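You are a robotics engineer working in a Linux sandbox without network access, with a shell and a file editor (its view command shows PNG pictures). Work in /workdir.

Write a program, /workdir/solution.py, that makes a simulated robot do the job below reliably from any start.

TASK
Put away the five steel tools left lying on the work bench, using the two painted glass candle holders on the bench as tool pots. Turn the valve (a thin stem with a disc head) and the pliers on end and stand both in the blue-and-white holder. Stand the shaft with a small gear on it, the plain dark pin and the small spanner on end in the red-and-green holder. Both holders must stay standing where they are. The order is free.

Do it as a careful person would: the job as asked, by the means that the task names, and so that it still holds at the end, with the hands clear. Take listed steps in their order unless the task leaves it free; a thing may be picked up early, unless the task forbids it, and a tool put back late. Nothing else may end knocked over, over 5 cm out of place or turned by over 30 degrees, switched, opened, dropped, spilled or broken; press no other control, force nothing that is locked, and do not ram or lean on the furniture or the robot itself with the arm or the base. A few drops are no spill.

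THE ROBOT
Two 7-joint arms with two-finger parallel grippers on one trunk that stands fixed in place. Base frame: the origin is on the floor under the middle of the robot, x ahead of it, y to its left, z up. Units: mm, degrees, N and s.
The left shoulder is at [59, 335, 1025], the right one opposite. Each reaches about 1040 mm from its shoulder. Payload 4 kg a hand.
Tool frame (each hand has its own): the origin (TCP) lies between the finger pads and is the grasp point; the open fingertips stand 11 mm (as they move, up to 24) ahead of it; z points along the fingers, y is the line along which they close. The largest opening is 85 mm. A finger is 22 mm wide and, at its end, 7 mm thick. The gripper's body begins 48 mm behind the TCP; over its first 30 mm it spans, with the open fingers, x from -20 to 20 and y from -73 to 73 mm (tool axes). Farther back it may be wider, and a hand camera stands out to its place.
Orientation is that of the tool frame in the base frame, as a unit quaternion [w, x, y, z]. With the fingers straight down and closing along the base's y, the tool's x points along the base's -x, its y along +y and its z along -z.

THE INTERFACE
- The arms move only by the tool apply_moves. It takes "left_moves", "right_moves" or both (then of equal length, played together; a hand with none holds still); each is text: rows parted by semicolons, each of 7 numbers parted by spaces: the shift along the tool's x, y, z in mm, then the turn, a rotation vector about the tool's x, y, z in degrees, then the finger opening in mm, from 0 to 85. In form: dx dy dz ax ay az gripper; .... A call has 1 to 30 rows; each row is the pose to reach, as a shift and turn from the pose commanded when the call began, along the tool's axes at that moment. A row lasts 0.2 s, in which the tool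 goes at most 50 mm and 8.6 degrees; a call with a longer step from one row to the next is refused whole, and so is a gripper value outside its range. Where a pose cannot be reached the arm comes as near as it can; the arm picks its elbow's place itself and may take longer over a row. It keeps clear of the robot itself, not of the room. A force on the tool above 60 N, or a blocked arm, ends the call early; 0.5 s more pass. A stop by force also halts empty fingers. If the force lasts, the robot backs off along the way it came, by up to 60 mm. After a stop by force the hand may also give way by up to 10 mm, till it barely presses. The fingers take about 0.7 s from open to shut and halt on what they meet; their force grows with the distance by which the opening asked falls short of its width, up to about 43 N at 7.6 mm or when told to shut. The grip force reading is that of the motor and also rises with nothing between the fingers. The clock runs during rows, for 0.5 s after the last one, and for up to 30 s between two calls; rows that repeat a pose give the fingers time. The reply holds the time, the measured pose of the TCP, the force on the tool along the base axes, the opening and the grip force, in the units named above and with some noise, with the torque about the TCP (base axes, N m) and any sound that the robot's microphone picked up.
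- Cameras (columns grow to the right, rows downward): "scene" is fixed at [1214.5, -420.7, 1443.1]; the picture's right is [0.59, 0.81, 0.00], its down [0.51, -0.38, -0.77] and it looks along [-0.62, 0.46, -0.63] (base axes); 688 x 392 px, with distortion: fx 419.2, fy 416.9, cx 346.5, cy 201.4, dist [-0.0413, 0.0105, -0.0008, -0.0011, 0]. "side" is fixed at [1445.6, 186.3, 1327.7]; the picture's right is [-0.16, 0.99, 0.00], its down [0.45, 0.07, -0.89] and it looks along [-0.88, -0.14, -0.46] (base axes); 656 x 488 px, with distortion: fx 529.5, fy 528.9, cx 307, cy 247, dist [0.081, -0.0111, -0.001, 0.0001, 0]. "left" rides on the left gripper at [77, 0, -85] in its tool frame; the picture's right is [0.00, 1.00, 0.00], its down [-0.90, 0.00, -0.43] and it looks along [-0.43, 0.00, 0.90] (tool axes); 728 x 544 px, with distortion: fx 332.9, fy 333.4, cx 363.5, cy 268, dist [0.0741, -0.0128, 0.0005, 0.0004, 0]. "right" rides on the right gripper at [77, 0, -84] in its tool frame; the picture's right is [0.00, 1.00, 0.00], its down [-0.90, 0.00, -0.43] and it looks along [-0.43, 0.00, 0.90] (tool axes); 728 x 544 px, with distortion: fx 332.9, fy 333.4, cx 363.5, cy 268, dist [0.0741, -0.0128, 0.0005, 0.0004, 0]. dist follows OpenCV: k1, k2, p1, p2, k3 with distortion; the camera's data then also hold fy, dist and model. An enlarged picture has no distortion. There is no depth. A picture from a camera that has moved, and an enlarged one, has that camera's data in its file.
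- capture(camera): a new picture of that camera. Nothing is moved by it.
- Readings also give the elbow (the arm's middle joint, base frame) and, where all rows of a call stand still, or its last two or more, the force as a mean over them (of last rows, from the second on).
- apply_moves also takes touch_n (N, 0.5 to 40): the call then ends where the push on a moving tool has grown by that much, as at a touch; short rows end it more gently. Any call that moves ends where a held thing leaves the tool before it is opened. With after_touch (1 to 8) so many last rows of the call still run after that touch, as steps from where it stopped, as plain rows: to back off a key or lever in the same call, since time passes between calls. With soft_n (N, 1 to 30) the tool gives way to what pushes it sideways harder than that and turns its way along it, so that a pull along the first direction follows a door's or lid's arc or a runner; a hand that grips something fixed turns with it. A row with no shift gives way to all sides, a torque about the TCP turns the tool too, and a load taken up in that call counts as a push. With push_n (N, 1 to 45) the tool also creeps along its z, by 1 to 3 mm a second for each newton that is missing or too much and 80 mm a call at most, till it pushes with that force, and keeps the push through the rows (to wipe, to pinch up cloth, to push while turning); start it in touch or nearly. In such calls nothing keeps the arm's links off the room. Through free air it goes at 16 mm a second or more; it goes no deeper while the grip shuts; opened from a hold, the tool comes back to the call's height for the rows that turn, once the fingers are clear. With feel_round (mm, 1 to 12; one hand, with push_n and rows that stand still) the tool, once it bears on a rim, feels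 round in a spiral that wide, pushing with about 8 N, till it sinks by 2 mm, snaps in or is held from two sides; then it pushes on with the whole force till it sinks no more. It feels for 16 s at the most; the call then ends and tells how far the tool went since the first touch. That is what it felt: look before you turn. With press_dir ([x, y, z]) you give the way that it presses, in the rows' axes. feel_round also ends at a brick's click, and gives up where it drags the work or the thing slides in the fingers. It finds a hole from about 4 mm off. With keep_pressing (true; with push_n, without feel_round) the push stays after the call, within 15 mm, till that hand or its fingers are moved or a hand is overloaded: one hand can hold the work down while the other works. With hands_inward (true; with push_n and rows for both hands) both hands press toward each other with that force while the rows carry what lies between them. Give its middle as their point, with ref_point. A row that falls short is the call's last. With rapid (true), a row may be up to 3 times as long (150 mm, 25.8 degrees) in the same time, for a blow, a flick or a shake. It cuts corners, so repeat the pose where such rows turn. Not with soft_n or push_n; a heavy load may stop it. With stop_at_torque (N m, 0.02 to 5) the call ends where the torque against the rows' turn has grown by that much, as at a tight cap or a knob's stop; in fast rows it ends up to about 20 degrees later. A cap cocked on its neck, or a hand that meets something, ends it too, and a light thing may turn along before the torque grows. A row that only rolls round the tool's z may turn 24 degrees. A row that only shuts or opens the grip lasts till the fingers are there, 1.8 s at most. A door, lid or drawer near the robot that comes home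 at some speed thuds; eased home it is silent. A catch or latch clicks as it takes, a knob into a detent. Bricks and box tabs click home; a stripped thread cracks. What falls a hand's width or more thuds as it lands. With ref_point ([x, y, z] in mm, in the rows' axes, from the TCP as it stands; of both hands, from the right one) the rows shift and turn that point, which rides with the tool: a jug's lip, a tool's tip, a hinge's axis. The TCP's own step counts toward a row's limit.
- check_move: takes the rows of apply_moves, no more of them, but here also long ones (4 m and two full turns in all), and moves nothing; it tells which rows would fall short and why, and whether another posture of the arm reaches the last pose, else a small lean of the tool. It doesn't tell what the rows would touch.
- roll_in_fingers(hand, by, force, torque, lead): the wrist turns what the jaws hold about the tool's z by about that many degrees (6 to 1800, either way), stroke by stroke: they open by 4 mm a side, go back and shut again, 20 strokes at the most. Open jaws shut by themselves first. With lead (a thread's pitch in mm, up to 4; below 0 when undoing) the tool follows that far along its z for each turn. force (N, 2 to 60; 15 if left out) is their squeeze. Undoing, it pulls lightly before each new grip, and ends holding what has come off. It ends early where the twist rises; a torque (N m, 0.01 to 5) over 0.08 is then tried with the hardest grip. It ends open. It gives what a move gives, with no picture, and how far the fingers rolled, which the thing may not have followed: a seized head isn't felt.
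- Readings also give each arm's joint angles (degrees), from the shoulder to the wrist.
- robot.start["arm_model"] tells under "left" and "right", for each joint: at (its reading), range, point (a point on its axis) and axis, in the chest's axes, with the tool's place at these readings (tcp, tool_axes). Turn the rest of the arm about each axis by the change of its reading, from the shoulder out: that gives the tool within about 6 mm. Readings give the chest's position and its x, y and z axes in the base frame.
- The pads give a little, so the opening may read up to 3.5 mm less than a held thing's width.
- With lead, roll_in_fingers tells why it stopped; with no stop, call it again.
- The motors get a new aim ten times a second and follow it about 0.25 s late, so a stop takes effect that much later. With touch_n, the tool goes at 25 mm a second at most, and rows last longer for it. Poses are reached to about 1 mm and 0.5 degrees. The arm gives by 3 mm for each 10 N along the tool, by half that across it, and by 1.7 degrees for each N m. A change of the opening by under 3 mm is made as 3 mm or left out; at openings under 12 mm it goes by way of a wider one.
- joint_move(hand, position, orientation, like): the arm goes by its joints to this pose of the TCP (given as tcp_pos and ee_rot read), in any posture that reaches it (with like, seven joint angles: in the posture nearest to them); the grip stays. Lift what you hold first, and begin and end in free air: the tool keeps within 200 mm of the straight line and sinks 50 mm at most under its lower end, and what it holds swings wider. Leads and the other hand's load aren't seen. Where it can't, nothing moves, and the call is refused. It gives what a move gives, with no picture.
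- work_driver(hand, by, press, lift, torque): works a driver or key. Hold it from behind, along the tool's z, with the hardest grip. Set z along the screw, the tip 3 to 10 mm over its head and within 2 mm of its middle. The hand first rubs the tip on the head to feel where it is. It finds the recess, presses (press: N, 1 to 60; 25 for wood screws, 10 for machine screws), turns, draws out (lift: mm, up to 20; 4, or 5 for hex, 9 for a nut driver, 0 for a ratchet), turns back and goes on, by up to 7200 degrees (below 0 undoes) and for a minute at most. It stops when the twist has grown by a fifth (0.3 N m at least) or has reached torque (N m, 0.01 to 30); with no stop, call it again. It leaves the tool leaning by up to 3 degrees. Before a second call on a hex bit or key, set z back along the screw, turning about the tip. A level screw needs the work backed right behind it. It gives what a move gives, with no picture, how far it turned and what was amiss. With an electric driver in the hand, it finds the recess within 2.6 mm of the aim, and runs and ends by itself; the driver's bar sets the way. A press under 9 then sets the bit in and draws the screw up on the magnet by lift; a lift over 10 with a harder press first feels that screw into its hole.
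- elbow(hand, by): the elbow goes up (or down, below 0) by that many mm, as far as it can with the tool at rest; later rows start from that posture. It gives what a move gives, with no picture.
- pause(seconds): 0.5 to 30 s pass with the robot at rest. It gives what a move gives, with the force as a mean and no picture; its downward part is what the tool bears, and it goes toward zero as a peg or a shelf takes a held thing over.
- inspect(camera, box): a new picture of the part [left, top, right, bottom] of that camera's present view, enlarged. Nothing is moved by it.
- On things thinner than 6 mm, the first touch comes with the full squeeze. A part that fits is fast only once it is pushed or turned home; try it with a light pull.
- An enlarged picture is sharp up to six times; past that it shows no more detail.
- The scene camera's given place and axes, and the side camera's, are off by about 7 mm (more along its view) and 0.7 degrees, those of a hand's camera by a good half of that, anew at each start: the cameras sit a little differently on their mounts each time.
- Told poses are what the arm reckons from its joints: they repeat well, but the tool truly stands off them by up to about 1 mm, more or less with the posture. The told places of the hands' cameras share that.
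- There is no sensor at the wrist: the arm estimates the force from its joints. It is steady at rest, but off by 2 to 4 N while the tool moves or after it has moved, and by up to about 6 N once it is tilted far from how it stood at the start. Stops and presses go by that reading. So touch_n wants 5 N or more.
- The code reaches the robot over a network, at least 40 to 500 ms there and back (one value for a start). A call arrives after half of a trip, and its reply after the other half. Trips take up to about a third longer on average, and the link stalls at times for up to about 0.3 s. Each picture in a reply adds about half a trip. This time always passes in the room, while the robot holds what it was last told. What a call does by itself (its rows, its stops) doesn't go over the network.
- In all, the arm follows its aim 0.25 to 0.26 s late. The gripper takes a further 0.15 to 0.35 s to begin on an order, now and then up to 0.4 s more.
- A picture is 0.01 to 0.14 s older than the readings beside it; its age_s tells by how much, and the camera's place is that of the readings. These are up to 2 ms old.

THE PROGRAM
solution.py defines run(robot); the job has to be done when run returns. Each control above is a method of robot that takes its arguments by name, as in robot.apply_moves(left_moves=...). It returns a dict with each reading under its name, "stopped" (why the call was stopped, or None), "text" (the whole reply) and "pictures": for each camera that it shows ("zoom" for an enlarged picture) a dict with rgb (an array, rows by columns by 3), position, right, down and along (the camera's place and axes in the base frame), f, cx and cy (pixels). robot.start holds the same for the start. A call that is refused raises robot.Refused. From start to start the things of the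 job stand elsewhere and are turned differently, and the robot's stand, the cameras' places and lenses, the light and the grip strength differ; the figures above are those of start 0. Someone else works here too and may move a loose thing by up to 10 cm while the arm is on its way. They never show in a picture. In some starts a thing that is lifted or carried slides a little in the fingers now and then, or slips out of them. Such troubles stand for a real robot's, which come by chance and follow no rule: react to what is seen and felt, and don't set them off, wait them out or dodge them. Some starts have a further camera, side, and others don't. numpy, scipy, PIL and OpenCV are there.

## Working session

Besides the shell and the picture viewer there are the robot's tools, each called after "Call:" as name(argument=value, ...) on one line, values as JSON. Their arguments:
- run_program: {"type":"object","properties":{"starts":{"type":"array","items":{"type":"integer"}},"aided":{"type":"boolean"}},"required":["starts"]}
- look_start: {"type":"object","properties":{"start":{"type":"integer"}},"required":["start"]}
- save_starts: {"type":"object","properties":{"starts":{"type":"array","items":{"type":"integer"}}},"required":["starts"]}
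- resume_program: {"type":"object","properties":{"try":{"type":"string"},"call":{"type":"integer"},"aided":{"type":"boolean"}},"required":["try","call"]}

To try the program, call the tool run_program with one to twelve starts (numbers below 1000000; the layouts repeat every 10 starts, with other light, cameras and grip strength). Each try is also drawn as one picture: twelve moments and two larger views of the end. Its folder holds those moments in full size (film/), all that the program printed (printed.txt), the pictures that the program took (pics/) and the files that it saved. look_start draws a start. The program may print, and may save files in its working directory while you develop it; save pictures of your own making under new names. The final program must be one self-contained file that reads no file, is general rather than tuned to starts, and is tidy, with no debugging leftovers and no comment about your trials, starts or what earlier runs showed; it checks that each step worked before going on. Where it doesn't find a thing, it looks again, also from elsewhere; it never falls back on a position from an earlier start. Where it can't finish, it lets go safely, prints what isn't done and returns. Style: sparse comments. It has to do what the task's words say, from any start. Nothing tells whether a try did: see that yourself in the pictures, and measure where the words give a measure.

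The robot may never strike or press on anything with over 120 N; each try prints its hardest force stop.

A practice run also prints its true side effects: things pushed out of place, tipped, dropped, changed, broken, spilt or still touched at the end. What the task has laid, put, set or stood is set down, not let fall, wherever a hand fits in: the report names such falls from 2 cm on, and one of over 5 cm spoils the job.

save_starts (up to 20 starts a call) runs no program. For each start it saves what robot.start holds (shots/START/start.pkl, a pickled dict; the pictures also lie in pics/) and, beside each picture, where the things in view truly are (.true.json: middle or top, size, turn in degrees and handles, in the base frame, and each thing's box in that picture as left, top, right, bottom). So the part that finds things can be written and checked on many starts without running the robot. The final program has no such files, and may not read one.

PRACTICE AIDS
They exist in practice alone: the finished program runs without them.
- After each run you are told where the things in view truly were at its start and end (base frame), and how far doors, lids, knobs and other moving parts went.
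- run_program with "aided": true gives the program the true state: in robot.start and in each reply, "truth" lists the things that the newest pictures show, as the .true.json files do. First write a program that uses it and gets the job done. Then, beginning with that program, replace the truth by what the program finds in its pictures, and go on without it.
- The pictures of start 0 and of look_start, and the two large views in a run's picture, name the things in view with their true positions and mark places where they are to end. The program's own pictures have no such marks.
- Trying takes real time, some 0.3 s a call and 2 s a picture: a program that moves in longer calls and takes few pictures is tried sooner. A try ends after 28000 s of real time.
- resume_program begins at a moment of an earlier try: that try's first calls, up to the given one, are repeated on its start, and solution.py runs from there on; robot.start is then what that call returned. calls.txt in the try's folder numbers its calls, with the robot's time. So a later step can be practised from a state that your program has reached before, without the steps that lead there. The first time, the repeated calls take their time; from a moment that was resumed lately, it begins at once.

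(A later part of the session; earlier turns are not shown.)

```bash
cd /workdir && cat src/60_job.py; cat dev/e7.py
```

```text
import itertools

import numpy as np

# Camera place, azimuth, tilt and roll for the left hand; mirrored for the right.
OWN_SIDE = [((440, 340, 1150), -5, 18, 0), ((690, 270, 1160), -20, 14, -90), ((560, 300, 1200), 0, 26, 180)]
MIDDLE = ((660, 70, 1160), -25, 22, 180)
PARKED = ((500, 400, 1200), 0, 25, 180)


def station(arm, place, azimuth, tilt, roll):
    return camera_at(np.multiply(place, [1, arm.side, 1]), azimuth * arm.side, tilt, roll * arm.side)


def shift_between(tool, a, b):
    return np.linalg.norm(carry(a, tool.points) - carry(b, tool.points), axis=1).max()


class Job:
    def __init__(self, robot):
        readings = dict(robot.start)
        self.arms = [Arm(robot, name, readings) for name in ('left', 'right')]
        self.holders = {'red': Holder('red', 1.05), 'blue': Holder('blue', 1)}
        self.tools = make_tools()
        self.calibration, self.bench_map, self.felt, self.wood = None, None, False, {}

    @property
    def bench(self):
        return self.calibration.x[12]

    def other(self, arm):
        return self.arms[arm is self.arms[0]]

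    def scene(self, without=None):
        return Scene(self.bench, self.bench_map, self.holders.values(), [t for t in self.tools if t is not without])

    def contents(self, holder):
        return [t for t in self.tools if t.stored and t.holder == holder.name]

    def look(self, arm, box=None):
        view = View(arm.picture(box), arm.name, arm.mount)
        view.box = box
        fingers = hand_balls(arm.width)
        fingers = fingers[(fingers[:, 2] > -95) & (fingers[:, 0] < 30)]
        view.hide(carry(arm.pose, fingers[:, :3]), fingers[:, 3] + 3)
        other = self.other(arm)
        centres, radii = other.chain.balls(other.joints[None], other.width)
        centres = carry(other.pose @ np.linalg.inv(other.chain.forward(other.joints[None])[0][0]), centres[0])
        ahead = (centres - view.pos) @ view.rot[:, 2] > 60
        view.hide(centres[ahead], radii[ahead] + 3)
        if self.bench_map:
            view.set_wood(self.wood[arm.name])
            self.bench_map.discount_clutter(view, self.bench)
        keep(view)  #D
        return view

    def travel(self, arm, goal, postures=None):
        postures = postures or arm.chain.postures([goal], arm.joints)
        for (_, q, _), extra in itertools.product(postures[:4], (0, 2)):
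            way = route(arm, self.other(arm), q, self.scene(), extra) if self.calibration else [q]
            if way is None:
                continue
            log('travel', arm.name, len(way), np.degrees(q).round(), goal[:3, 3].round())  #D
            try:
                for step in way[:-1]:
                    arm.swing(step)
                return arm.swing(q, goal)
            except Refusal:
                continue
        raise Refusal(f'no clear way for the {arm.name} arm')

    def park(self, arm):
        goal = station(arm, *PARKED)
        if np.abs(arm.pose - goal).max() > 3:
            self.travel(arm, goal)

    def views_from(self, arm, spots):
        for spot in spots:
            try:
                self.travel(arm, station(arm, *spot))
            except Refusal:
                continue
            yield self.look(arm)

    def survey(self):
        views = [view for arm in self.arms for view in self.views_from(arm, OWN_SIDE)]
        for arm in self.arms:
            views += self.views_from(arm, [MIDDLE])
            self.park(arm)
        self.calibration = Calibration(views)
        for arm in self.arms:
            arm.mount = self.calibration.mount(arm.name)
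            self.wood[arm.name] = np.median(np.vstack([v.bench_colours(self.bench) for v in views if v.hand == arm.name]), 0)
        for view in views:
            view.set_wood(self.wood[view.hand])
        log('bench', self.bench, self.calibration.x)  #D
        self.bench_map = BenchMap(views, self.bench)
        for holder in self.holders.values():
            self.spot_holder(views, holder)
        self.spot(views, self.tools)
        self.bench_map.discount_tools(self.scene())
        for tool in self.scene().tools:
            tool.last_seen = tool.pose[:3, 3]

    def spot_holder(self, views, holder):
        """Finds a holder, where it was or else anywhere; what stands in it goes along."""
        quality, centre = (0, None) if holder.centre is None else fit_holder(views, holder, self.bench, holder.centre, 12)
        holder.seen = quality > 0.22
        if not holder.seen:
            log('holder lost', quality)  #D
            quality, centre = standing_holder(views, holder, self.bench)
            holder.seen = quality > 0.3
        log('holder', holder.name, quality, centre, off(holder, centre))  #D
        if holder.seen:
            for tool in self.contents(holder):
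                tool.pose = shifted(tool.pose, centre - holder.centre)
            holder.centre = centre
        return holder.seen

    def spot(self, views, tools, expected=None, margin=0):
        """Finds lying tools; no two things share a place, and the expected pose wins a near tie."""
        found = []
        for tool in tools:
            tool.pose = None
            for quality, T in lying_tools(views, tool, self.bench, self.bench_map, expected):
                quality -= tool.doubt(T[:3, 3])
                if quality > tool.least + margin:
                    found.append((quality + 0.12 * (expected is not None and shift_between(tool, T, expected) < 9), tool, T))
        for quality, tool, T in sorted(found, key=lambda f: -f[0]):
            if tool.pose is None and np.mean(self.scene().room(carry(T, tool.points), 0) < 4) < 0.2:
                tool.pose = T
                log('spot', tool.name, quality, T[:3, 3], round(bearing(T[:, 0]), 1), off(tool, T))  #D
        return all(tool.pose is not None for tool in tools)

    def viewpoints(self, near):
        """Ever more views: from where the hands are, from over the place, from all round."""
        views = [self.look(arm) for arm in self.arms]
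        yield views
        near = (720, 0) if near is None else near
        first, second = sorted(self.arms, key=lambda arm: -arm.side * near[1])
        place = (np.clip(near[0] - 40, 520, 720), np.clip(first.side * near[1], 60, 520), self.bench + 350)
        for arm, spots in ((first, [(place, -20 * (place[1] < 200), 22, 180), *OWN_SIDE, MIDDLE]), (second, [MIDDLE, *OWN_SIDE])):
            self.park(self.other(arm))
            for view in self.views_from(arm, spots):
                views.append(view)
                yield views

    def search(self, tool):
        for views in self.viewpoints(tool.last_seen):
            if (self.spot(views, [tool], margin=0.1 if len(views) < 5 else 0)
                    or any(self.spot([view], [tool], margin=0.1) for view in views[0 if len(views) == 2 else -1:])):
                return
        if len(tool.not_at) < 3 and self.spot(views, [tool], margin=-0.1):
            return
        centre = self.holders[tool.holder].centre
        if tool.last_seen is not None and np.linalg.norm((tool.last_seen - centre)[:2]) < 60:
            raise Missing('it was last seen over that holder and may be hidden in it')
        raise Missing('it was not found')

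    def feel_bench(self, arm, g):
        """Lowers the fingertips onto the bench and off it again; gives the height at which they touched."""
        touched = arm.line(shifted(g.pose, -10 * UP), step=1, touch_n=7)
        height = carry(arm.pose, fingertips(arm.width))[:, 2].min()
        log('touch', round(height, 2), touched, arm.read('contact_force'))  #D
        arm.nudge(3 * UP)
        if self.felt and not touched and self.bench_map.at(self.bench_map.top, g.pose[:3, 3]) < 30:
            return self.bench
        if not touched or height > self.bench + (2.5 if self.felt else 8):
            raise Trouble('the fingers did not come down on the bench')
        if not self.felt:
            before, self.felt = self.bench, True
            self.calibration.fit(felt_height=height - 0.3)
            for a in self.arms:
                a.mount = self.calibration.mount(a.name)
            for holder in self.scene().holders:
                holder.centre[2] += self.bench - before
            for tool in self.scene().tools:
                tool.pose[2, 3] += self.bench - before
        return height

    def aim(self, tool, g):
        """Looks at the tool from where the hand is, and moves the grasp to the place seen; false if it is not seen."""
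        before = tool.pose
        if not self.spot([self.look(g.arm)], [tool], before):
            log('UNSEEN')  #D
            return False
        tool.last_seen = tool.pose[:3, 3]
        if shift_between(tool, tool.pose, before) > 9:
            tool.tried.pop()
            raise Trouble(f'the {tool.name} is not where it was')
        fresh = grasp_of(tool, g.choice, self.bench)
        g.pose, g.held = fresh.pose, fresh.held
        return True

    def hover(self, g):
        arm, other = g.arm, self.other(g.arm)
        if arm_gap(*arm.chain.balls(np.array(g.postures[0][1:]), 85), other, other.joints[None]).min() < 45:
            self.park(other)
        try:
            self.travel(arm, g.look, g.postures)
        except Refusal:
            self.park(other)
            self.travel(arm, g.look, g.postures)

    def pick(self, tool, g):
        arm, place = g.arm, tool.pose[:3, 3]
        if not self.aim(tool, g):
            tool.not_at.append(place)
            raise Trouble(f'the {tool.name} is gone from its place')
        arm.fingers(g.opening)
        arm.go(shifted(g.pose, 12 * UP), touch_n=12)
        height = self.feel_bench(arm, g)
        self.aim(tool, g)  # In the hand's shadow the tool may not show; the width of the grip tells then.
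        arm.go(shifted(g.pose, (height - self.bench) * UP))
        arm.fingers(0)
        log('grip', arm.width, g.width, arm.read('finger_force'), arm.read('contact_force'), arm.pose[:3, 3] - g.pose[:3, 3])  #D
        tool.pose = None
        if abs(arm.width - g.width) > 4:
            raise Trouble(f'the fingers missed the {tool.name}')
        arm.tool, arm.held, tool.not_at = tool, g.held, []
        arm.go(arm.chain.drawn_in(shifted(g.pose, 45 * UP)), step=10)

    def post(self, g, holder, start):
        """Brings the free hand to where it sees the holder, and across the other's pads above it; false if it cannot."""
        observer, p, target = self.other(g.arm), g.place, holder.centre + 110 * UP
        busy = np.vstack([g.arm.joints, np.linspace(start, p.postures[0][1], 6), p.postures[0][2]])
        options, scene = [], self.scene()
        for cost, T in lookouts(observer, target, unit(p.pose[:3, 1] * [1, 1, 0]))[:80]:
            for strain, q, _ in observer.chain.postures([T], observer.joints)[:1]:
                centres, radii = observer.chain.balls(q[None], 85)
                if arm_gap(centres, radii, g.arm, busy)[0] > 45 and scene.room(centres, radii).min() > 50:
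                    options.append((cost + 0.25 * strain, T, q))
            if len(options) > 7:
                break
        for cost, T, q in sorted(options, key=lambda o: o[0]):
            log('post', round(cost, 1), (target - carry(T, CAMERA[None])[0]).round(), p.pose[:3, 1])  #D
            try:
                self.travel(observer, T, [(0, q, q)])
                return True
            except Refusal:
                continue
        log('NO POST')  #D
        self.park(observer)
        return False

    def watch(self, arm, holder, backdrop):
        """Looks with both cameras and updates the holder's place; gives the free hand's view."""
        own, view = self.look(arm), self.look(self.other(arm), backdrop.box)
        if not (self.spot_holder([own, view], holder) or self.spot_holder([own, self.look(self.other(arm))], holder)):
            raise Trouble(f'the {holder.name} holder is not where it was')
        view.compare(backdrop)
        return view

    def measure(self, g, view):
        """Updates the way the tool sits in the fingers."""
        arm, tool = g.arm, g.arm.tool
        quality, held = fit_held(view, tool, arm.pose, g.held, g.pinch)
        log('in hand', quality, off(tool, arm.pose @ g.held), off(tool, arm.pose @ held))  #D
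        draw([view], [(tool.pieces, arm.pose @ held)])  #D
        stash('held', views=[view], tool=tool.name, hand=arm.pose, held=g.held, pinch=g.pinch)  #D
        if quality > 0.35:
            arm.held = g.held = held

    def lower(self, tool, g, holder, backdrop):
        """Lowers the held tool onto the holder's floor; gives the placement reached."""
        arm, p, shunned = g.arm, g.place, []
        self.travel(arm, p.stage, p.postures)
        for _ in range(9):
            self.measure(g, self.watch(arm, holder, backdrop))
            p = placement(tool, holder, g, self.scene(), arm.joints, shunned, like=p.pose)
            if p is None:
                break
            up, centre = rise_of(p.tool_pose), holder.centre
            off_line = shift_between(tool, arm.pose @ g.held, p.way[0] @ g.held)
            log('place', round(p.cost, 1), 'lean', np.degrees(np.arccos(min(1, up[2]))).round(1), 'dir', bearing(up).round(), p.foot - holder.centre, off_line)  #D
            if np.abs(p.postures[0][1] - arm.joints).max() > 0.5 or np.linalg.norm(arm.pose[:2, 3] - p.stage[:2, 3]) > 50:
                self.travel(arm, p.stage, p.postures)
            arm.go(p.way[0], touch_n=12)
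            if off_line > 8:
                continue
            (arm.line(p.way[1], step=5, touch_n=8) or arm.line(p.way[2], step=2, touch_n=8)
             or arm.line(shifted(p.pose, -8 * up), step=1, touch_n=5))
            height = arm.pose[2, 3] - p.pose[2, 3]
            log('floor', round(height, 1), arm.read('contact_force'), arm.width)  #D
            self.watch(arm, holder, backdrop)
            if height < 12 and np.linalg.norm(holder.centre - centre) < 6:
                log('down', off(tool, p.tool_pose))  #D
                return p
            shunned.append(p.foot)
            arm.go(p.way[0], step=8)
            arm.go(p.stage)
        raise Trouble(f'the {tool.name} did not go into its holder')

    def stand(self, tool, g, holder):
        arm, observer, top = g.arm, self.other(g.arm), g.place.stage[2, 3] - self.bench
        backdrop = self.look(observer, observer.box(holder.centre + (top / 2 + 10) * UP, top / 2 + 55))
        backdrop.hide(carry(arm.pose @ arm.held, tool.points), 5)
        p = self.lower(tool, g, holder, backdrop)
        arm.tool, tool.pose, tool.last_seen, tool.stored = None, p.tool_pose, holder.centre, True
        arm.fingers(p.release)
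        arm.go(p.away, step=8)
        arm.go(arm.chain.drawn_in(shifted(p.away, 50 * UP)))
        arm.fingers(85)
        view = self.watch(arm, holder, backdrop)
        stash('stood', views=[view], holder=holder, tools=[tool], bench=self.bench)  #D
        quality, T = fit_standing(view, tool, holder)
        draw([view], [(tool.pieces, T)])  #D
        log('stood', quality, off(tool, T), [(t.name, off(t, t.pose)) for t in self.contents(holder)])  #D
        if quality < 0.35:
            tool.pose, tool.stored = None, False
            raise Trouble(f'the {tool.name} is not seen in its holder')
        if shift_between(tool, T, tool.pose) > 15:
            tool.pose = T

    def resting_places(self, arm, tool, held, near):
        return resting_places(arm, tool, held, self.holders[tool.holder], self.scene(tool), near)

    def lay_down(self, arm):
        self.park(self.other(arm))
        for T, (above, down), postures in self.resting_places(arm, arm.tool, arm.held, arm.joints):
            try:
                self.travel(arm, above, postures)
            except Refusal:
                continue
            arm.line(shifted(down, 8 * UP), step=5, touch_n=8) or arm.line(shifted(down, -8 * UP), step=1, touch_n=6)
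            log('laid', T[:3, 3], round(bearing(T[:, 0])), arm.pose[2, 3] - down[2, 3])  #D
            arm.tool.last_seen, arm.tool = T[:3, 3], None
            return self.clear(arm)
        raise Trouble(f'no place to lay down the {arm.tool.name}')

    def move_handier(self, tool):
        """Takes the tool in any way and lays it where it can be taken for standing."""
        scene, leans = self.scene(), (15, 0, 30, 45, 56)
        for g in (g for grip in tool.spare_grips for g in grasps(self.arms, tool, scene, [(1, *grip), (-1, *grip)], leans)):
            if tool.tried.count((g.arm, g.choice[:4])) < 2 and approach(g, scene):
                if next(self.resting_places(g.arm, tool, g.held, g.postures[0][2]), None):
                    log('RELAY', tool.name, g.arm.name, g.choice)  #D
                    tool.tried.append((g.arm, g.choice[:4]))
                    self.hover(g)
                    self.pick(tool, g)
                    return self.lay_down(g.arm)
        tool.pose = None
        raise Trouble(f'no way to take the {tool.name}')

    def clear(self, arm):
        """Lifts the hand, and what it holds, over the holders; an empty hand opens."""
        if arm.tool is None and arm.opening == 0:
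            arm.fingers(arm.width + 16)
        rise = self.bench + 130 - arm.pose[2, 3]
        if arm.tool is not None:
            rise = max(rise, self.bench + 100 - carry(arm.pose @ arm.held, arm.tool.points)[:, 2].min())
        if rise > 0:
            arm.line(arm.chain.drawn_in(shifted(arm.pose, rise * UP)), step=12)
        if arm.tool is None and arm.opening < 85:
            arm.fingers(85)

    def free_hands(self):
        for arm in self.arms:
            self.clear(arm)
        for arm in self.arms:
            if arm.tool is not None:
                self.lay_down(arm)

    def put_away(self, tool):
        holder = self.holders[tool.holder]
        self.free_hands()
        if not holder.seen and not any(self.spot_holder(views, holder) for views in self.viewpoints(holder.centre)):
            raise Missing(f'the {holder.name} holder was not found')
        if tool.pose is None:
            self.search(tool)
        g = plan_transfer(self.arms, tool, holder, self.scene(), self.scene(tool))
        if g is None:
            return self.move_handier(tool)
        log('PLAN', tool.name, g.arm.name, g.choice, round(g.cost, 1), round(g.place.cost, 1))  #D
        tool.tried.append((g.arm, g.choice[:4]))
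        self.hover(g)
        posted = self.post(g, holder, g.postures[0][2])
        self.pick(tool, g)
        if not posted:
            stage = g.place.stage
            self.travel(g.arm, shifted(stage, -45 * unit(stage[:3, 2] * [1, 1, 0])), g.place.postures)
            self.post(g, holder, g.arm.joints)
        self.stand(tool, g, holder)


def attempt(step, *arguments):
    """Gives what went wrong, or None."""
    try:
        step(*arguments)
    except (Trouble, ValueError, IndexError, cv2.error) as why:
        log('TROUBLE', why, '' if isinstance(why, Trouble) else _tb.format_exc())  #D
        return why


def run(robot):
    job = Job(robot)
    if attempt(job.survey) and attempt(job.survey):
        print('Nothing is put away: the bench was not found.')
        return
    troubles = {}
    for tool in job.tools * 2:
        for _ in range(7):
            if tool.stored:
                break
            troubles[tool] = attempt(job.put_away, tool)
            if isinstance(troubles[tool], Missing):
                break
    attempt(job.free_hands)
    for arm in job.arms:
        attempt(job.park, arm)
    for tool in job.tools:
        if not tool.stored:
            print(f'The {tool.name} is not known to be in its holder: {troubles[tool]}.')
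# practice only: lay every tool down gently in an odd pose, forget it, then do the job
_put_away=Job.put_away; _rest=resting_places
def odd_places(arm,tool,held,holder,scene,near):
    rng=_S.rng; from_tool=np.linalg.inv(held); n=0
    for _ in range(3000):
        p=tool.last_seen[:2]+rng.uniform(0.3,1.1)*(holder.centre[:2]-tool.last_seen[:2])+rng.normal(size=2)*55
        T=tool.lying(*p,rng.uniform(0,360),scene.bench)
        if (T@from_tool)[2,2]>0: T=T@np.diag([1.,-1,-1,1])
        P=T@from_tool; pts=carry(T,tool.points)
        if arm.chain.stretch(P)>REACH or scene.room(pts,0).min()<7 or scene.map.at(scene.map.bare,pts).min()<3 or scene.map.at(scene.map.top,T[:3,3])<35: continue
        if min(np.linalg.norm(p-h.centre[:2]) for h in scene.holders)<45: continue
        way=[arm.chain.drawn_in(shifted(P,110*UP)),P]
        if scene.hand_room(between(way,10),50)>5:
            po=arm.chain.postures(way,near)
            if po: yield T,way,po
def put_away(self,tool):
    global resting_places
    if not hasattr(_S,'rng'): _S.rng=np.random.default_rng(int(abs(self.calibration.x[0])*1e6)); _S.odd=set()
    if tool.name not in _S.odd and tool.pose is not None:
        _S.odd.add(tool.name); resting_places=odd_places
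        try: log('ODD'); self.move_handier(tool)
        finally: resting_places=_rest
    return _put_away(self,tool)
Job.put_away=put_away
```

```bash
cd /workdir && ls runs | tail -12; ls runs/021_start152; grep -n -A45 "PLAN pin" runs/021_start152/printed.txt | cut -c1-260 | head -90
```

```text
020_start154
020_start155
020_start156
020_start157
021_start150
021_start151
021_start152
021_start153
021_start154
021_start155
021_start156
021_start157
calls.pkl
calls.txt
d067.jpg
d070.jpg
d082.jpg
d130.jpg
film
film.png
held067.pkl
held070.pkl
held130.pkl
log.txt
pics
printed.txt
solution.py
stood082.pkl
```

```bash
cd /workdir && grep -n -A32 "PLAN pin" runs/021_start152/log.txt | cut -c1-260 | head -70; sed -n 108,136p runs/021_start152/calls.txt | cut -c1-200
```

```text
72:109 273| PLAN pin right (-1, 37, 9, 7, 1, 0, 0) 2.8 3.4
73-109 273| travel right 3 [  11.   60.  -34.   37.   35.   91. -120.] [ 686. -139.  920.]
74-112 290| post 3.3 [ 165. -285. -190.] [-0.6  0.8 -0.1]
75-112 290| travel left 3 [ -9.  44. -35. 114.  51. -42.  -4.] [ 601.  -37. 1006.]
76-116 300| spot pin 0.85 [ 686.7 -183.1  804.3] 90.3 err[-0.3  1.9 -0.7] tilt 90/0
77-119 312| touch 800.08 stopped in row 18 (right hand): the force on the tool changed by as much as was asked; the commanded pose now lies on the row's line, as far along as the tool got [-0.2  1.3  0.1]
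78-121 313| spot pin 0.74 [ 686.6 -183.1  804.3] 90.6 err[-0.4  1.9 -0.7] tilt 90/0
79-123 316| grip 8.8 9 31.8 [-0.7 -0.2 -1.4] [ 0.4 -0.6  0.8]
80-125 318| route (0, 90, 70) True [189. 197. 196. 210. 206. 226.]
81-125 318| travel right 3 [ -51.   58.  -62.  113.   37.  -24. -152.] [ 704. -252. 1006.]
82-130 328| holder red 0.8 [ 732.  -266.1  799.7] err[-1.  -0.1]
83-130 328| held [0. 0. 0.] 0.0 0.0
84-130 328| held [  0.   0. -60.] 0.0 0.0
85-130 328| held [  0.   0. -40.] 0.0 0.0
86-130 328| held [  0.   0. -20.] 0.0 0.0
87-130 328| held [0. 0. 0.] 0.0 0.0
88-130 328| held [ 0.8 -1.4 20. ] 0.0 0.0
89-130 328| held [ 25.7 -12.2  51.2] 1.0 0.23
90-130 328| held [ 16.9 -18.1  58. ] 0.99 0.25
91-130 328| in hand 0.63 err[-0.4 -0.3  1. ] tilt 172/83 err[-9.6 -3.9 36.4] tilt 172/26
92-130 328| TROUBLE the pin did not go into its holder 
93-130 328| travel left 3 [-51.  -3. -34. 106. -10.  53.  21.] [ 466.  400. 1090.]
94-133 339| TROUBLE no place to lay down the pin 
95-133 339| TROUBLE no place to lay down the pin 
96-133 339| TROUBLE no place to lay down the pin 
97-133 339| TROUBLE no place to lay down the pin 
98-133 339| TROUBLE no place to lay down the pin 
99-133 339| TROUBLE no place to lay down the pin 
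100-133 339| ODD
101-133 339| RELAY gear shaft left (1, -30, 9, 15, 1, 0, 0)
102-133 339| travel left 2 [-15.  31. -37. 100.  32.  44. -38.] [567. 250. 920.]
103-136 345| spot gear shaft 0.84 [612.9 249.7 811.2] 0.1 err[-1.1 -0.3 -0.8] tilt 90/0
104-139 356| touch 800.81 stopped in row 18 (left hand): the force on the tool changed by as much as was asked; the commanded pose now lies on the row's line, as far along as the tool got [1.8 1.  2. ]
108 273.2 s joint_move
109 273.5 s capture
110 284.4 s joint_move
111 287.4 s joint_move
112 290.3 s joint_move
113 293.7 s joint_move
114 296.8 s joint_move
115 300.3 s joint_move
116 300.6 s capture
117 303.2 s apply_moves
118 307.3 s apply_moves
119 311.7 s apply_moves
120 312.8 s apply_moves
121 313.1 s capture
122 314.7 s apply_moves
123 316.3 s apply_moves
124 318.1 s apply_moves
125 318.5 s inspect
126 321.1 s joint_move
127 324.2 s joint_move
128 327.5 s joint_move
129 327.8 s capture
130 328.5 s inspect
131 333.0 s joint_move
132 336.1 s joint_move
133 339.0 s joint_move
134 342.4 s joint_move
135 344.7 s joint_move
136 345.1 s capture
```

View /workdir/runs/021_start152/d130.jpg

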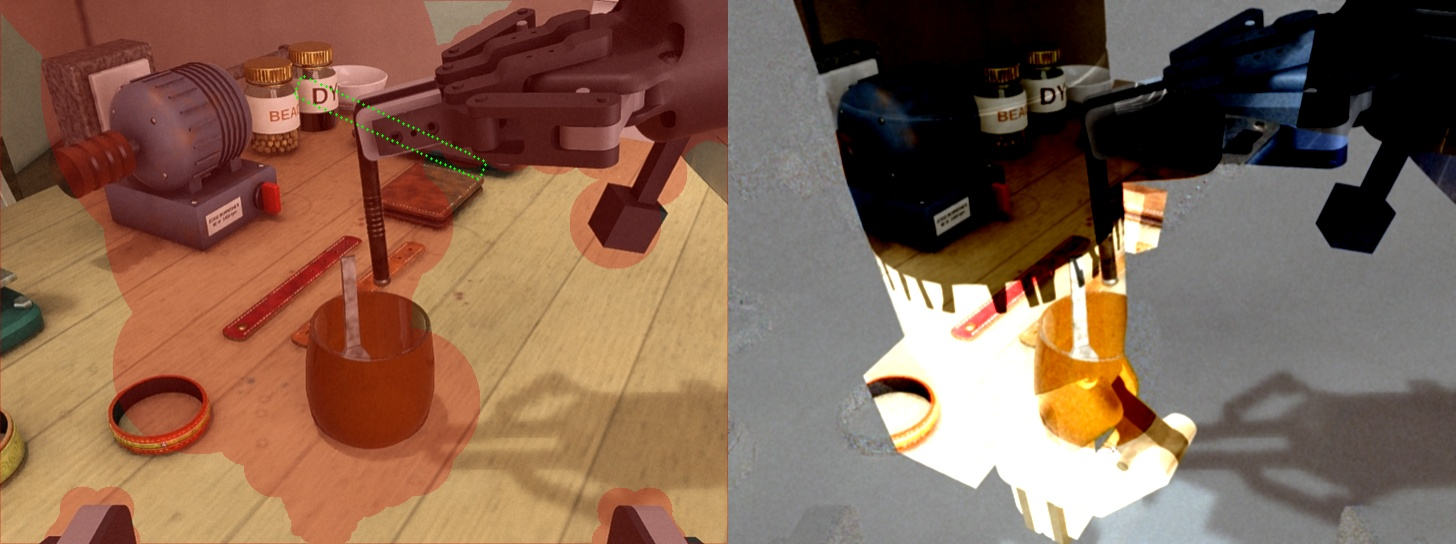

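```bash
cd /workdir && sed -n '/PLAN spanner/,/PLAN valve/p' runs/021_start151/log.txt | grep -v "travel\|route\|held \[\|standing \[" | cut -c1-230 | head -90
```

```text
40 112| PLAN spanner right (1, -33, 23.6, 35, 1, 0, 0) 0.0 1.2
41 117| post 5.4 [  67. -251. -150.] [0.6 0.8 0. ]
45 127| spot spanner 1.0 [ 745.8 -199.4  801. ] 75.3 err[ 0.8  0.6 -1. ] tilt 90/0
48 139| touch 799.71 stopped in row 20 (right hand): the force on the tool changed by as much as was asked; the commanded pose now lies on the row's line, as far along as the tool got [0.9 1.8 3.1]
50 140| spot spanner 1.04 [ 746. -199.  801.] 75.3 err[ 1.  1. -1.] tilt 90/0
52 144| grip 24.1 23.6 30.8 [ 1.8  0.9 -0.7] [ 0.5 -0.5  1.3]
59 156| holder red 0.66 [ 846.2 -233.2  799. ] err[0.2 0.8]
59 156| in hand 0.97 err[-1.6  2.  -2.8] tilt 2/85 err[0.4 0.6 2.2] tilt 2/88
59 156| place 2.0 lean 4.5 dir -35.0 [ 19.  -13.3   6.2] 31.69
62 160| holder red 0.7 [ 848.  -235.7  799. ] err[ 2.  -1.7]
62 160| in hand 0.76 err[0.6 0.9 3.4] tilt 4/86 err[0.3 1.2 4. ] tilt 4/85
62 160| place 2.8 lean 4.5 dir -35.0 [ 19.  -13.3   6.2] 3.45
66 172| floor 9.2 [0.8 2.7 2.6] 24.1
68 172| holder red 0.73 [ 847.4 -233.3  799. ] err[1.4 1.7]
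68 172| down err[-1.8  1.7 -6. ] tilt 3/86
74 181| holder red 0.67 [ 846.6 -233.2  799. ] err[0.6 1.8]
74 181| stood 0.92 err[ 0.3  4.  -1.2] tilt 42/50 [('spanner', 'err[ 22.3 -14.1  10. ] tilt 42/86')]
74 181| ODD
74 181| RELAY pin right (1, 0, 9, 15, 1, 0, 0)
78 191| spot pin 1.06 [ 783.9 -350.5  803.6] 0.1 err[ 0.9 -0.5 -1.4] tilt 90/0
81 203| touch 799.15 stopped in row 20 (right hand): the force on the tool changed by as much as was asked; the commanded pose now lies on the row's line, as far along as the tool got [0.1 1.2 1.2]
83 204| spot pin 0.96 [ 783.9 -350.4  803.6] -0.2 err[ 0.9 -0.4 -1.4] tilt 90/0
85 208| grip 8.8 9 30.9 [-1.   1.1 -0.3] [-0.5 -0.5  0.5]
95 243| laid [ 677.2 -286.7  803.6] -176 0.84
101 252| spot pin 0.94 [ 677.8 -285.3  803.6] 4.7 err[-0.2  0.7 -1.4] tilt 90/0
101 252| PLAN pin right (1, -37, 9, 45, 1, 0, 0) 0.7 3.3
104 270| post 2.9 [ 184. -184. -150.] [-0.8  0.6 -0. ]
108 278| spot pin 1.07 [ 678.5 -285.7  803.6] 4.8 err[ 0.5  0.3 -1.4] tilt 90/0
111 290| touch 799.42 stopped in row 18 (right hand): the force on the tool changed by as much as was asked; the commanded pose now lies on the row's line, as far along as the tool got [2.3 0.9 1.9]
113 292| spot pin 1.02 [ 677.9 -286.1  803.6] 4.7 err[-0.1 -0.1 -1.4] tilt 90/0
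115 296| grip 8.8 9 30.5 [3.3 2.1 1.8] [-0.6  0.6  0.9]
122 309| holder red 0.65 [ 845.6 -234.3  799. ] err[-0.4  0.7]
122 309| in hand 1.0 err[ 0.1 -1.  -0.2] tilt 174/83 err[ 0.6 -0.4  0.3] tilt 174/84
122 309| place 3.0 lean 7.0 dir 65.0 [ 8.6 18.4  6.5] 27.28
125 313| holder red 0.64 [ 845.8 -234.3  799. ] err[-0.2  0.7]
125 313| in hand 0.98 err[ 0.4 -0.3 -0.5] tilt 173/83 err[ 0.3 -0.3  0.4] tilt 173/83
125 313| place 3.9 lean 7.0 dir 65.0 [ 8.6 18.4  6.5] 1.11
129 325| floor 2.1 [1.1 3.1 1.2] 8.8
131 325| holder red 0.73 [ 845.9 -233.2  799. ] err[-0.1 -0.2]
131 325| down err[-0.3  0.2 -1.3] tilt 173/83
137 334| holder red 0.64 [ 846.  -233.1  799. ] err[-0.  -0.1]
137 334| stood 0.98 err[ 2.1 -2.2 -1.4] tilt 173/82 [('spanner', 'err[-0.3  2.1 -1.2] tilt 42/50'), ('pin', 'err[-0.2  0.3 -1.3] tilt 173/83')]
137 334| ODD
137 334| RELAY gear shaft left (1, -30, 9, 15, 1, 0, 0)
141 344| spot gear shaft 0.9 [713.3 249.7 810.5] -0.2 err[-0.7 -0.3 -1.5] tilt 90/0
144 356| touch 800.09 stopped in row 18 (left hand): the force on the tool changed by as much as was asked; the commanded pose now lies on the row's line, as far along as the tool got [-1.5  0.1  1.8]
146 357| spot gear shaft 0.81 [712.6 249.7 810.5] -0.0 err[-1.4 -0.3 -1.5] tilt 90/0
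148 362| grip 7.7 9 30.6 [ 0.8 -0.7 -0.2] [-0.2  0.4  0.7]
157 391| laid [755.9  12.8 810.5] -20 0.64
162 398| spot gear shaft 0.64 [753.4   4.2 810.5] -22.8 err[-0.6  0.2 -0.5] tilt 90/0
162 398| PLAN gear shaft right (1, -40, 9, 35, 1, 0, 0) 0.0 4.9
167 428| post 4.7 [  88. -330. -308.] [-0.1  1.  -0. ]
170 435| spot gear shaft 0.79 [752.6   4.1 810.5] -22.7 err[-1.4  0.1 -0.5] tilt 90/0
173 447| touch 799.1 stopped in row 21 (right hand): the force on the tool changed by as much as was asked; the commanded pose now lies on the row's line, as far along as the tool got [0.8 1.  1.6]
175 448| spot gear shaft 0.77 [752.3   3.9 810.5] -22.8 err[-1.7 -0.1 -0.5] tilt 90/0
177 452| grip 9.1 9 30.7 [ 0.1  1.5 -0.5] [ 0.4  0.3 -0.5]
185 471| holder red 0.69 [ 846.4 -232.5  799. ] err[0.4 0.5]
185 471| in hand 0.99 err[-0.3 -0.3  0.2] tilt 7/84 err[ 0.8 -0.2  0.2] tilt 7/83
185 471| place 4.5 lean 6.0 dir -175.0 [-13.4  -1.2   6.4] 39.66
188 476| holder red 0.69 [ 846.5 -232.4  799. ] err[0.5 0.6]
188 476| in hand 0.95 err[ 0.7 -0.3  0.5] tilt 6/84 err[ 0.5 -0.3  1.6] tilt 6/84
188 476| place 4.5 lean 6.0 dir -175.0 [-13.4  -1.2   6.4] 1.21
192 489| floor 2.4 [3.2 1.7 1.6] 9.1
194 489| holder red 0.75 [ 840.  -237.1  799. ] err[ 1.  -0.1]
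198 496| holder red 0.72 [ 839.4 -237.1  799. ] err[ 0.4 -0.1]
198 496| in hand 0.95 err[8.4 0.4 1.6] tilt 4/84 err[ 0.9 -0.2 -0.1] tilt 4/86
198 496| place 6.9 lean 6.0 dir -175.0 [-13.4  -1.2   6.4] 47.97
200 505| REFUSED joint_move it found no way there; nothing moved
209 524| holder red 0.75 [ 839.4 -237.3  799. ] err[ 0.4 -0.3]
209 524| in hand 0.94 err[ 1.7  0.6 -0.6] tilt 6/84 err[1.5 0.6 0.4] tilt 6/84
209 524| place 5.5 lean 6.0 dir -175.0 [-13.4  -1.2   6.4] 1.3
213 536| floor 2.1 [4.8 2.9 3.1] 8.8
215 536| holder red 0.78 [ 838.3 -237.4  799. ] err[0.3 0.6]
215 536| down err[ 3.   0.  -1.4] tilt 4/84
221 546| holder red 0.68 [ 838.3 -237.3  799. ] err[0.3 0.7]
221 546| stood 0.95 err[ 1.2 -1.6 -1.2] tilt 4/86 [('spanner', 'err[-12.    5.8  -6.2] tilt 31/50'), ('pin', 'err[11.1 10.1  6.7] tilt 142/83'), ('gear shaft', 'err[ 3.   0.1 -1.4] tilt 4/84')]
221 546| ODD
221 546| RELAY valve left (-1, -22, 6, 56, 1, 7, 0)
223 550| spot valve 0.88 [822.3 100.9 809.2] 91.6 err[ 0.3 -2.1 -0.8] tilt 82/8
226 562| touch 800.11 stopped in row 20 (left hand): the force on the tool changed by as much as was asked; the commanded pose now lies on the row's line, as far along as the tool got [ 0.2 -3.3  2.2]
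228 563| spot valve 0.7 [822.4 100.9 809.2] 91.7 err[ 0.4 -2.1 -0.8] tilt 82/8
230 567| grip 5.9 6 29.4 [ 0.7 -3.9  2.6] [-0.3  0.6  0.9]
239 595| laid [703.3  70.4 809.2] 112 3.55
245 604| spot valve 0.67 [704.4  67.6 809.2] 112.4 err[ 0.4 -1.4 -0.8] tilt 82/8
245 604| PLAN valve left (-1, 32, 6, 35, 1, 0, 0) 0.0 0.7
```

```bash
cd /workdir && sed -n '/PLAN spanner/,/PLAN gear/p' runs/021_start154/log.txt | grep -v "travel\|route" | cut -c1-230 | head -70; ls runs/021_start154 runs/021_start151
```

```text
39 95| PLAN spanner right (1, -33, 23.6, 35, 1, 7, 0) 1.8 1.2
40 100| post 4.2 [ 130. -225. -150.] [-0.9  0.4  0. ]
44 112| spot spanner 1.0 [ 723.  -215.9  801.9] -76.1 err[-1.   1.1 -0.1] tilt 90/0
47 123| touch 800.39 stopped in row 20 (right hand): the force on the tool changed by as much as was asked; the commanded pose now lies on the row's line, as far along as the tool got [-1.5 -2.   1.3]
49 124| spot spanner 1.0 [ 722.9 -216.4  801.9] -76.2 err[-1.1  0.6 -0.1] tilt 90/0
51 127| grip 24.1 23.6 39.1 [-0.9 -2.6 -0.5] [ 0.3 -0.5  0.1]
58 136| holder red 0.74 [795.7 -91.1 799.9] err[-1.3 -0.1]
58 136| held [10.3 -0.9  4.1] 0.85 0.57
58 136| in hand 0.85 err[ 3.1 -2.   0.7] tilt 7/86 err[ 1.5 -5.6 -9.2] tilt 7/82
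58 136| place 0.3 lean 4.5 dir 65.0 [ 9.8 21.1  6.2] 28.69
61 138| holder red 0.71 [796.1 -90.7 799.9] err[-0.9  0.3]
61 138| held [-0.1  0.2  0.2] 0.87 0.58
61 138| in hand 0.87 err[  2.1  -4.2 -10. ] tilt 6/85 err[  2.1  -4.1 -10. ] tilt 6/85
61 138| place 0.1 lean 4.5 dir 65.0 [ 9.8 21.1  6.2] 1.3
65 148| floor -7.4 [ 0.7 -0.2  4.2] 24.1
67 148| holder red 0.75 [795.5 -89.3 799.9] err[-1.5  0.7]
67 148| down err[ 1.5 -4.2 -2.1] tilt 6/86
73 155| holder red 0.74 [795.5 -89.3 799.9] err[-1.5  0.7]
73 155| standing [31.6  4.   2. ] 0.53 0.59
73 155| standing [31.2  9.4  0.2] 0.53 0.6
73 155| standing [27.6 42.   4.5] 0.79 0.69
73 155| standing [62.5 32.3 -2.2] 0.67 0.75
73 155| standing [109.2  41.5  -5.6] 0.65 0.7
73 155| standing [219.2  36.7  -1. ] 0.99 0.59
73 155| standing [220.5  38.    2. ] 1.0 0.59
73 155| standing [268.9  31.2   5.3] 0.51 0.65
73 155| stood 1.0 err[-2.4  1.1 -1.8] tilt 42/48 [('spanner', 'err[ 9.5 23.8 10.9] tilt 42/86')]
73 155| ODD
73 155| RELAY pin right (1, 0, 9, 15, 1, 0, 0)
76 161| spot pin 1.03 [ 732.4 -350.3  804.5] 0.1 err[-0.6 -0.3 -0.5] tilt 90/0
79 172| touch 800.38 stopped in row 20 (right hand): the force on the tool changed by as much as was asked; the commanded pose now lies on the row's line, as far along as the tool got [ 0.9 -1.9  4.9]
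81 173| spot pin 0.76 [ 731.6 -417.4  804.5] 156.2 err[-1.4  1.6 -0.5] tilt 90/0
81 173| TROUBLE the pin is not where it was 
83 177| PLAN pin right (-1, 37, 9, 35, 1, 0, 0) 0.0 1.7
85 183| post 2.8 [ 184. -184. -150.] [-0.7  0.7  0. ]
88 187| spot pin 1.06 [ 731.1 -418.1  804.5] 155.8 err[-1.9  0.9 -0.5] tilt 90/0
91 197| touch 800.29 stopped in row 19 (right hand): the force on the tool changed by as much as was asked; the commanded pose now lies on the row's line, as far along as the tool got [-1.2 -2.5  3.7]
93 198| spot pin 1.02 [ 730.8 -418.1  804.5] 155.8 err[-2.2  0.9 -0.5] tilt 90/0
95 201| grip 8.7 9 39.1 [-0.6 -2.   3. ] [ 0.  -0.   1.1]
102 211| holder red 0.75 [795.3 -89.8 799.9] err[-1.7  0.2]
102 211| held [-2.7 -0.8  0.4] 0.95 0.76
102 211| in hand 0.95 err[-0.2 -0.3  1.5] tilt 7/83 err[-0.1 -0.2 -1.3] tilt 7/82
102 211| place 1.4 lean 7.0 dir 45.0 [14.1 14.1  6.5] 26.35
105 214| holder red 0.76 [795.2 -89.8 799.9] err[-1.8  0.2]
105 214| held [ 0.7  0.2 -0.2] 0.97 0.8
105 214| in hand 0.97 err[-0.4 -0.5 -1.2] tilt 6/83 err[-0.4 -0.5 -0.5] tilt 6/83
105 214| place 1.4 lean 7.0 dir 45.0 [14.1 14.1  6.5] 2.1
109 225| floor -0.4 [ 0.3 -1.   5.2] 8.7
111 225| holder red 0.83 [795.1 -89.8 799.9] err[-1.9  0.2]
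111 225| down err[-0.7  0.3 -0.4] tilt 6/83
117 233| holder red 0.74 [795.3 -89.7 799.9] err[-1.7  0.3]
117 233| standing [9.1 1.2 1. ] 1.0 0.46
117 233| standing [7.  2.7 0.8] 0.99 0.49
117 233| standing [-15.1  25.5   3.6] 0.69 0.52
117 233| stood 1.0 err[-1.2  0.5 -0.5] tilt 8/82 [('spanner', 'err[-2.6  0.8 -1.8] tilt 42/48'), ('pin', 'err[ 1.6 -2.6 -0.4] tilt 8/83')]
117 233| ODD
117 233| RELAY gear shaft left (1, -30, 9, 15, 1, 0, 0)
121 241| spot gear shaft 0.88 [662.7 250.5 811.4] 0.5 err[-1.3  0.5 -0.6] tilt 90/0
124 251| touch 799.31 stopped in row 19 (left hand): the force on the tool changed by as much as was asked; the commanded pose now lies on the row's line, as far along as the tool got [-1.   0.8  0.6]
126 252| spot gear shaft 0.79 [663.1 250.  811.4] 0.2 err[-0.9 -0.  -0.6] tilt 90/0
128 255| grip 7.6 9 39.1 [-1.5 -0.5 -1.6] [-0.1 -0.1 -0.8]
136 278| laid [716.4 164.2 811.4] 25 -1.41
142 284| spot gear shaft 0.86 [720.2 156.  811.4] 21.5 err[-0.8  0.   0.4] tilt 90/0
142 284| PLAN gear shaft left (1, -40, 9, 35, 1, 0, 0) 0.0 3.0
runs/021_start151:
calls.pkl
calls.txt
d059.jpg
d062.jpg
d074.jpg
d122.jpg
d125.jpg
d137.jpg
d185.jpg
d188.jpg
d198.jpg
d209.jpg
d221.jpg
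d264.jpg
d267.jpg
d279.jpg
d351.jpg
d354.jpg
d366.jpg
film
film.png
held059.pkl
held062.pkl
held122.pkl
held125.pkl
held185.pkl
held188.pkl
held198.pkl
held209.pkl
held264.pkl
held267.pkl
held351.pkl
held354.pkl
log.txt
pics
printed.txt
solution.py
stood074.pkl
stood137.pkl
stood221.pkl
stood279.pkl
stood366.pkl

runs/021_start154:
calls.pkl
calls.txt
d058.jpg
d061.jpg
d073.jpg
d102.jpg
d105.jpg
d117.jpg
d162.jpg
d165.jpg
d177.jpg
d223.jpg
d226.jpg
d238.jpg
d286.jpg
d289.jpg
d292.jpg
d304.jpg
film
film.png
held058.pkl
held061.pkl
held102.pkl
held105.pkl
held162.pkl
held165.pkl
held223.pkl
held226.pkl
held286.pkl
held289.pkl
held292.pkl
log.txt
pics
printed.txt
solution.py
stood073.pkl
stood117.pkl
stood177.pkl
stood238.pkl
stood304.pkl
```

```bash
cd /workdir && python3 -c "
import cv2, numpy as np
a=[cv2.imread('runs/021_start154/d058.jpg'),cv2.imread('runs/021_start151/d062.jpg')]
cv2.imwrite('/tmp/m.png',np.vstack([cv2.resize(x,(1456,544)) for x in a]))"
```

```text
(no output)
```

View /tmp/m.png

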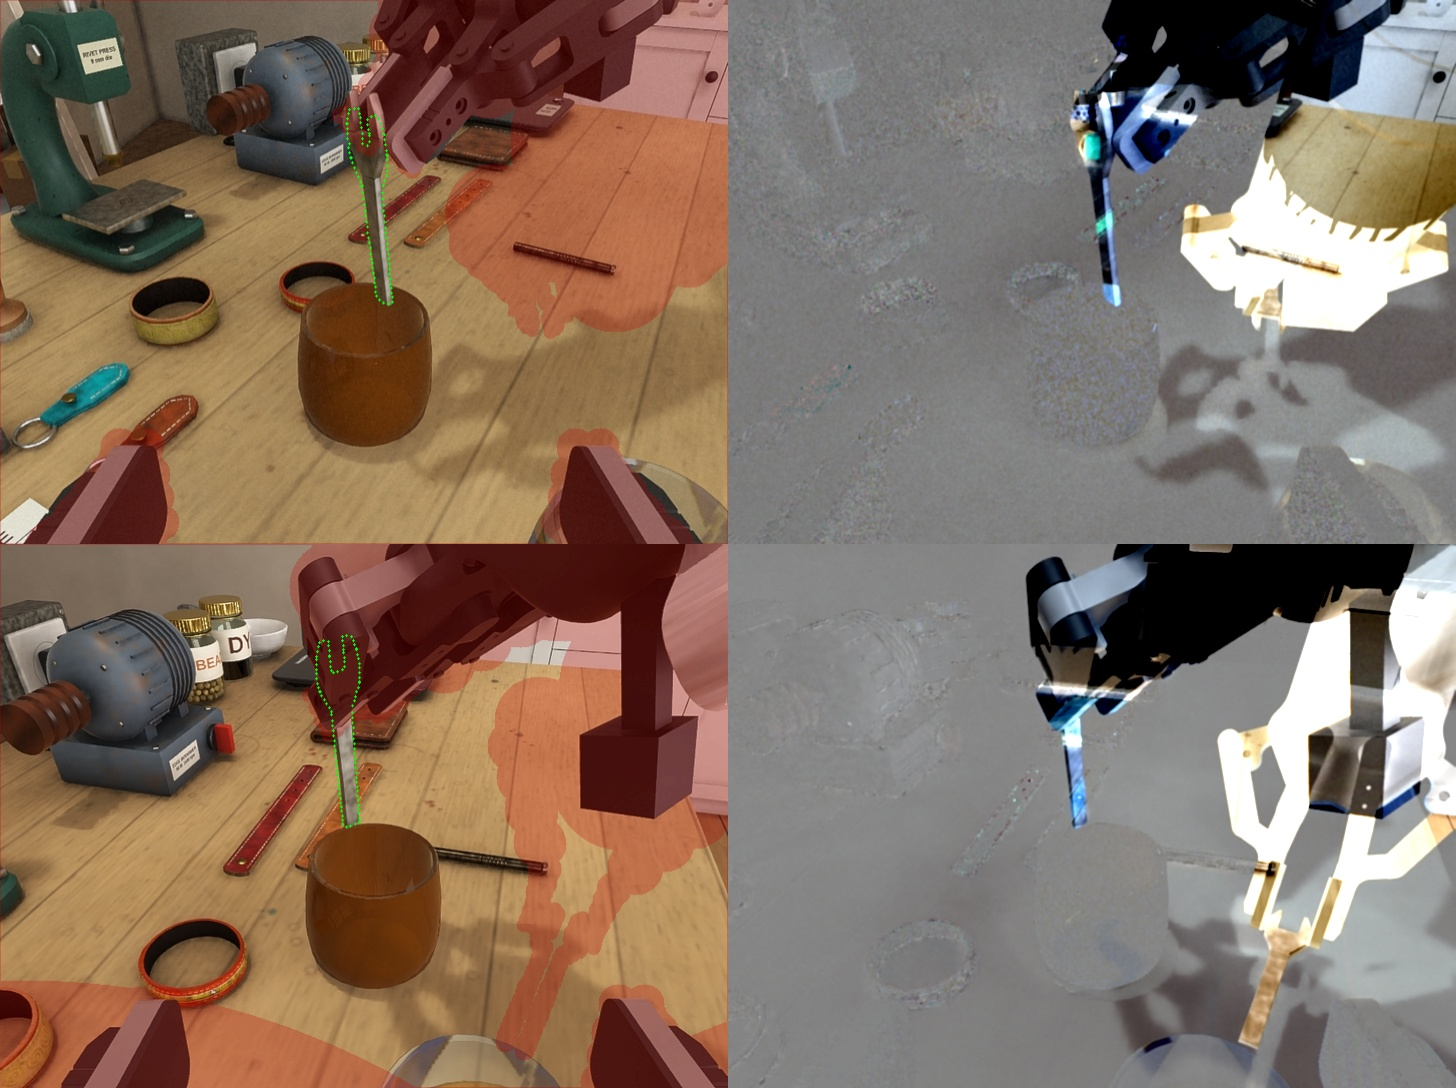

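```bash
cd /workdir && cat dev/rec.py | head -80; for f in runs/01[1-9]*/log.txt runs/02*/log.txt; do awk -v f=$f '/PLAN /{p=$0; n=0} /in hand/{ if(n==0 && p !~ /, 0, 0\)/) print f, p, "||", $0; n++}' $f; done | sed 's/runs\///; s/\/log.txt//' | grep "err" | cut -c1-220 | sort -k5,5 | head -60
```

```text
# dev only: logging and recording
import pickle as _pk, time as _tm, traceback as _tb, os as _os
np.set_printoptions(suppress=True, precision=1, linewidth=220)
_NAMES={'gear shaft':'pinion shaft','pin':'steel drift pin','spanner':'old spanner','valve':'engine valve','pair of pliers':'pair of pliers'}
class _S: calls=[]; truth=None; t=0; f=None; n=0; out='.'; t0=_tm.time()
def log(*a):
    if _S.f is None: _S.f=open(_S.out+'/log.txt','w')
    a=[round(float(x),2) if isinstance(x,(float,np.floating)) else x for x in a]
    print('%d %.0f|'%(len(_S.calls),_S.t),*a,file=_S.f,flush=True)
def keep(view): view.call=len(_S.calls)
def off(thing,T):
    if not _S.truth or T is None: return ''
    if isinstance(thing,Holder):
        c=[t for t in _S.truth if t['name']=='candle holder' and (t['size'][0]==48)==(thing.name=='blue')]
        return 'err%s'%(T[:2]-c[0]['top'][:2]) if c else 'unseen'
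    c=[t for t in _S.truth if t['name']==_NAMES[thing.name]]
    if not c: return 'unseen'
    return 'err%s tilt %s/%.0f'%(T[:3,3]-c[0]['centre'],c[0].get('tilt'),np.degrees(np.arcsin(min(1,abs(T[2,0])))))
def draw(views,things):
    ims=[]
    for v in views:
        im=np.where(v.free[...,None]>0,v.rgb[...,::-1],v.rgb[...,::-1]//4*3+np.uint8([0,0,50])).astype(np.uint8).copy()
        for pieces,T in things:
            o=Outline(v,pieces,T)
            for p in v.project(carry(T,o.points)): cv2.circle(im,(int(round(p[0])),int(round(p[1]))),1,(0,255,0),-1)
        ims.append(cv2.resize(im,(728,544)))
        if 'change' in v.maps: ims.append(cv2.resize(np.clip(128+v.maps['change'][...,::-1]*200,0,255).astype(np.uint8),(728,544)))
    cv2.imwrite(_S.out+'/d%03d.jpg'%len(_S.calls),np.hstack(ims))
class _Rec:
    def __init__(s,r): s._r=r; s.start=r.start; s.Refused=r.Refused; _S.truth=r.start.get('truth')
    def __getattr__(s,name):
        f=getattr(s._r,name)
        def call(**k):
            try: r=f(**k)
            except s.Refused as e:
                _S.calls.append((name,k,str(e))); log('REFUSED',name,str(e)[:200]); raise
            _S.calls.append((name,k,dict(r)))
            _S.t=r.get('time_s',_S.t)
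            if r.get('pictures') and 'truth' in r: _S.truth=r['truth']
            if r.get('stopped') and not k.get('touch_n'): log('STOP',name,r['stopped'])
            for l in r.get('text','').split('\n'):
                if 'sound' in l.lower() or 'heard' in l.lower(): log('SOUND',l)
            return r
        return call
_run=run
def run(robot):
    try: _run(_Rec(robot))
    except Exception:
        log(_tb.format_exc()); print(_tb.format_exc()[-400:])
    finally:
        log('END real %.0f cpu %.0f'%(_tm.time()-_S.t0,_tm.process_time()))
        if _S.out=='.': _pk.dump((dict(robot.start),_S.calls),open('calls.pkl','wb'))
def stash(tag,**k):
    if _S.out!='.': return
    d={}
    for n,v in k.items():
        if n=='views': v=[{a:b for a,b in x.__dict__.items() if a!='maps'}|{'change':x.maps['change'].astype(np.float16)} for x in v]
        elif n=='holder': v=(v.name,v.centre.copy())
        elif n=='tools': v=[(t.name,t.pose.copy()) for t in v]
        d[n]=v
    d['truth']=_S.truth
    _pk.dump(d,open('%s%03d.pkl'%(tag,len(_S.calls)),'wb'))
021_start154 39 95| PLAN spanner right (1, -33, 23.6, 35, 1, 7, 0) 1.8 1.2 || 58 136| in hand 0.85 err[ 3.1 -2.   0.7] tilt 7/86 err[ 1.5 -5.6 -9.2] tilt 7/82
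011_start100 126 242| PLAN valve left (-1, 32, 6, 35, 1, 14, 0) 4.2 0.8 || 145 279| in hand 0.99 err[-1.7  1.1  0.9] tilt 179/90 err[ 0.4  0.9 -2.5] tilt 179/90
011_start101 141 295| PLAN valve left (-1, 32, 6, 35, 1, 14, 0) 4.3 0.6 || 159 329| in hand 0.98 err[-0.7  0.1  2.3] tilt 180/90 err[0.  0.  0.7] tilt 180/90
014_start110 193 409| PLAN valve left (-1, 32, 6, 35, 1, 14, 0) 4.3 0.7 || 211 445| in hand 0.98 err[-0.4  0.6 -1.1] tilt 180/90 err[-0.5  0.6 -1.8] tilt 180/90
014_start111 129 242| PLAN valve left (-1, 32, 6, 35, 1, 14, 0) 4.3 0.6 || 147 271| in hand 0.97 err[-1.1  0.2 -0.4] tilt 179/90 err[-0.3  0.1 -0.3] tilt 179/89
014_start118 175 330| PLAN valve left (-1, 32, 6, 15, -1, 7, 0) 5.8 0.8 || 192 361| in hand 0.98 err[-1.  -0.1 -1. ] tilt 177/90 err[ 0.4 -0.2 -0.2] tilt 177/89
017_start140 129 269| PLAN valve left (-1, 32, 6, 35, 1, 14, 0) 4.2 0.7 || 148 308| in hand 0.94 err[ 0.3  0.9 -0.3] tilt 179/90 err[-0.2  0.9 -3.5] tilt 179/90
017_start141 140 272| PLAN valve left (-1, 32, 6, 35, 1, 14, 0) 4.4 0.7 || 160 312| in hand 0.98 err[ 0.3 -0.8 -2. ] tilt 180/90 err[ 0.4 -0.8  1. ] tilt 180/90
021_start154 204 409| PLAN valve left (-1, 32, 6, 35, 1, -7, 0) 3.2 0.8 || 223 449| in hand 0.92 err[-0.4  0.1 -2.4] tilt 179/90 err[-0.3  0.1  0. ] tilt 179/90
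```

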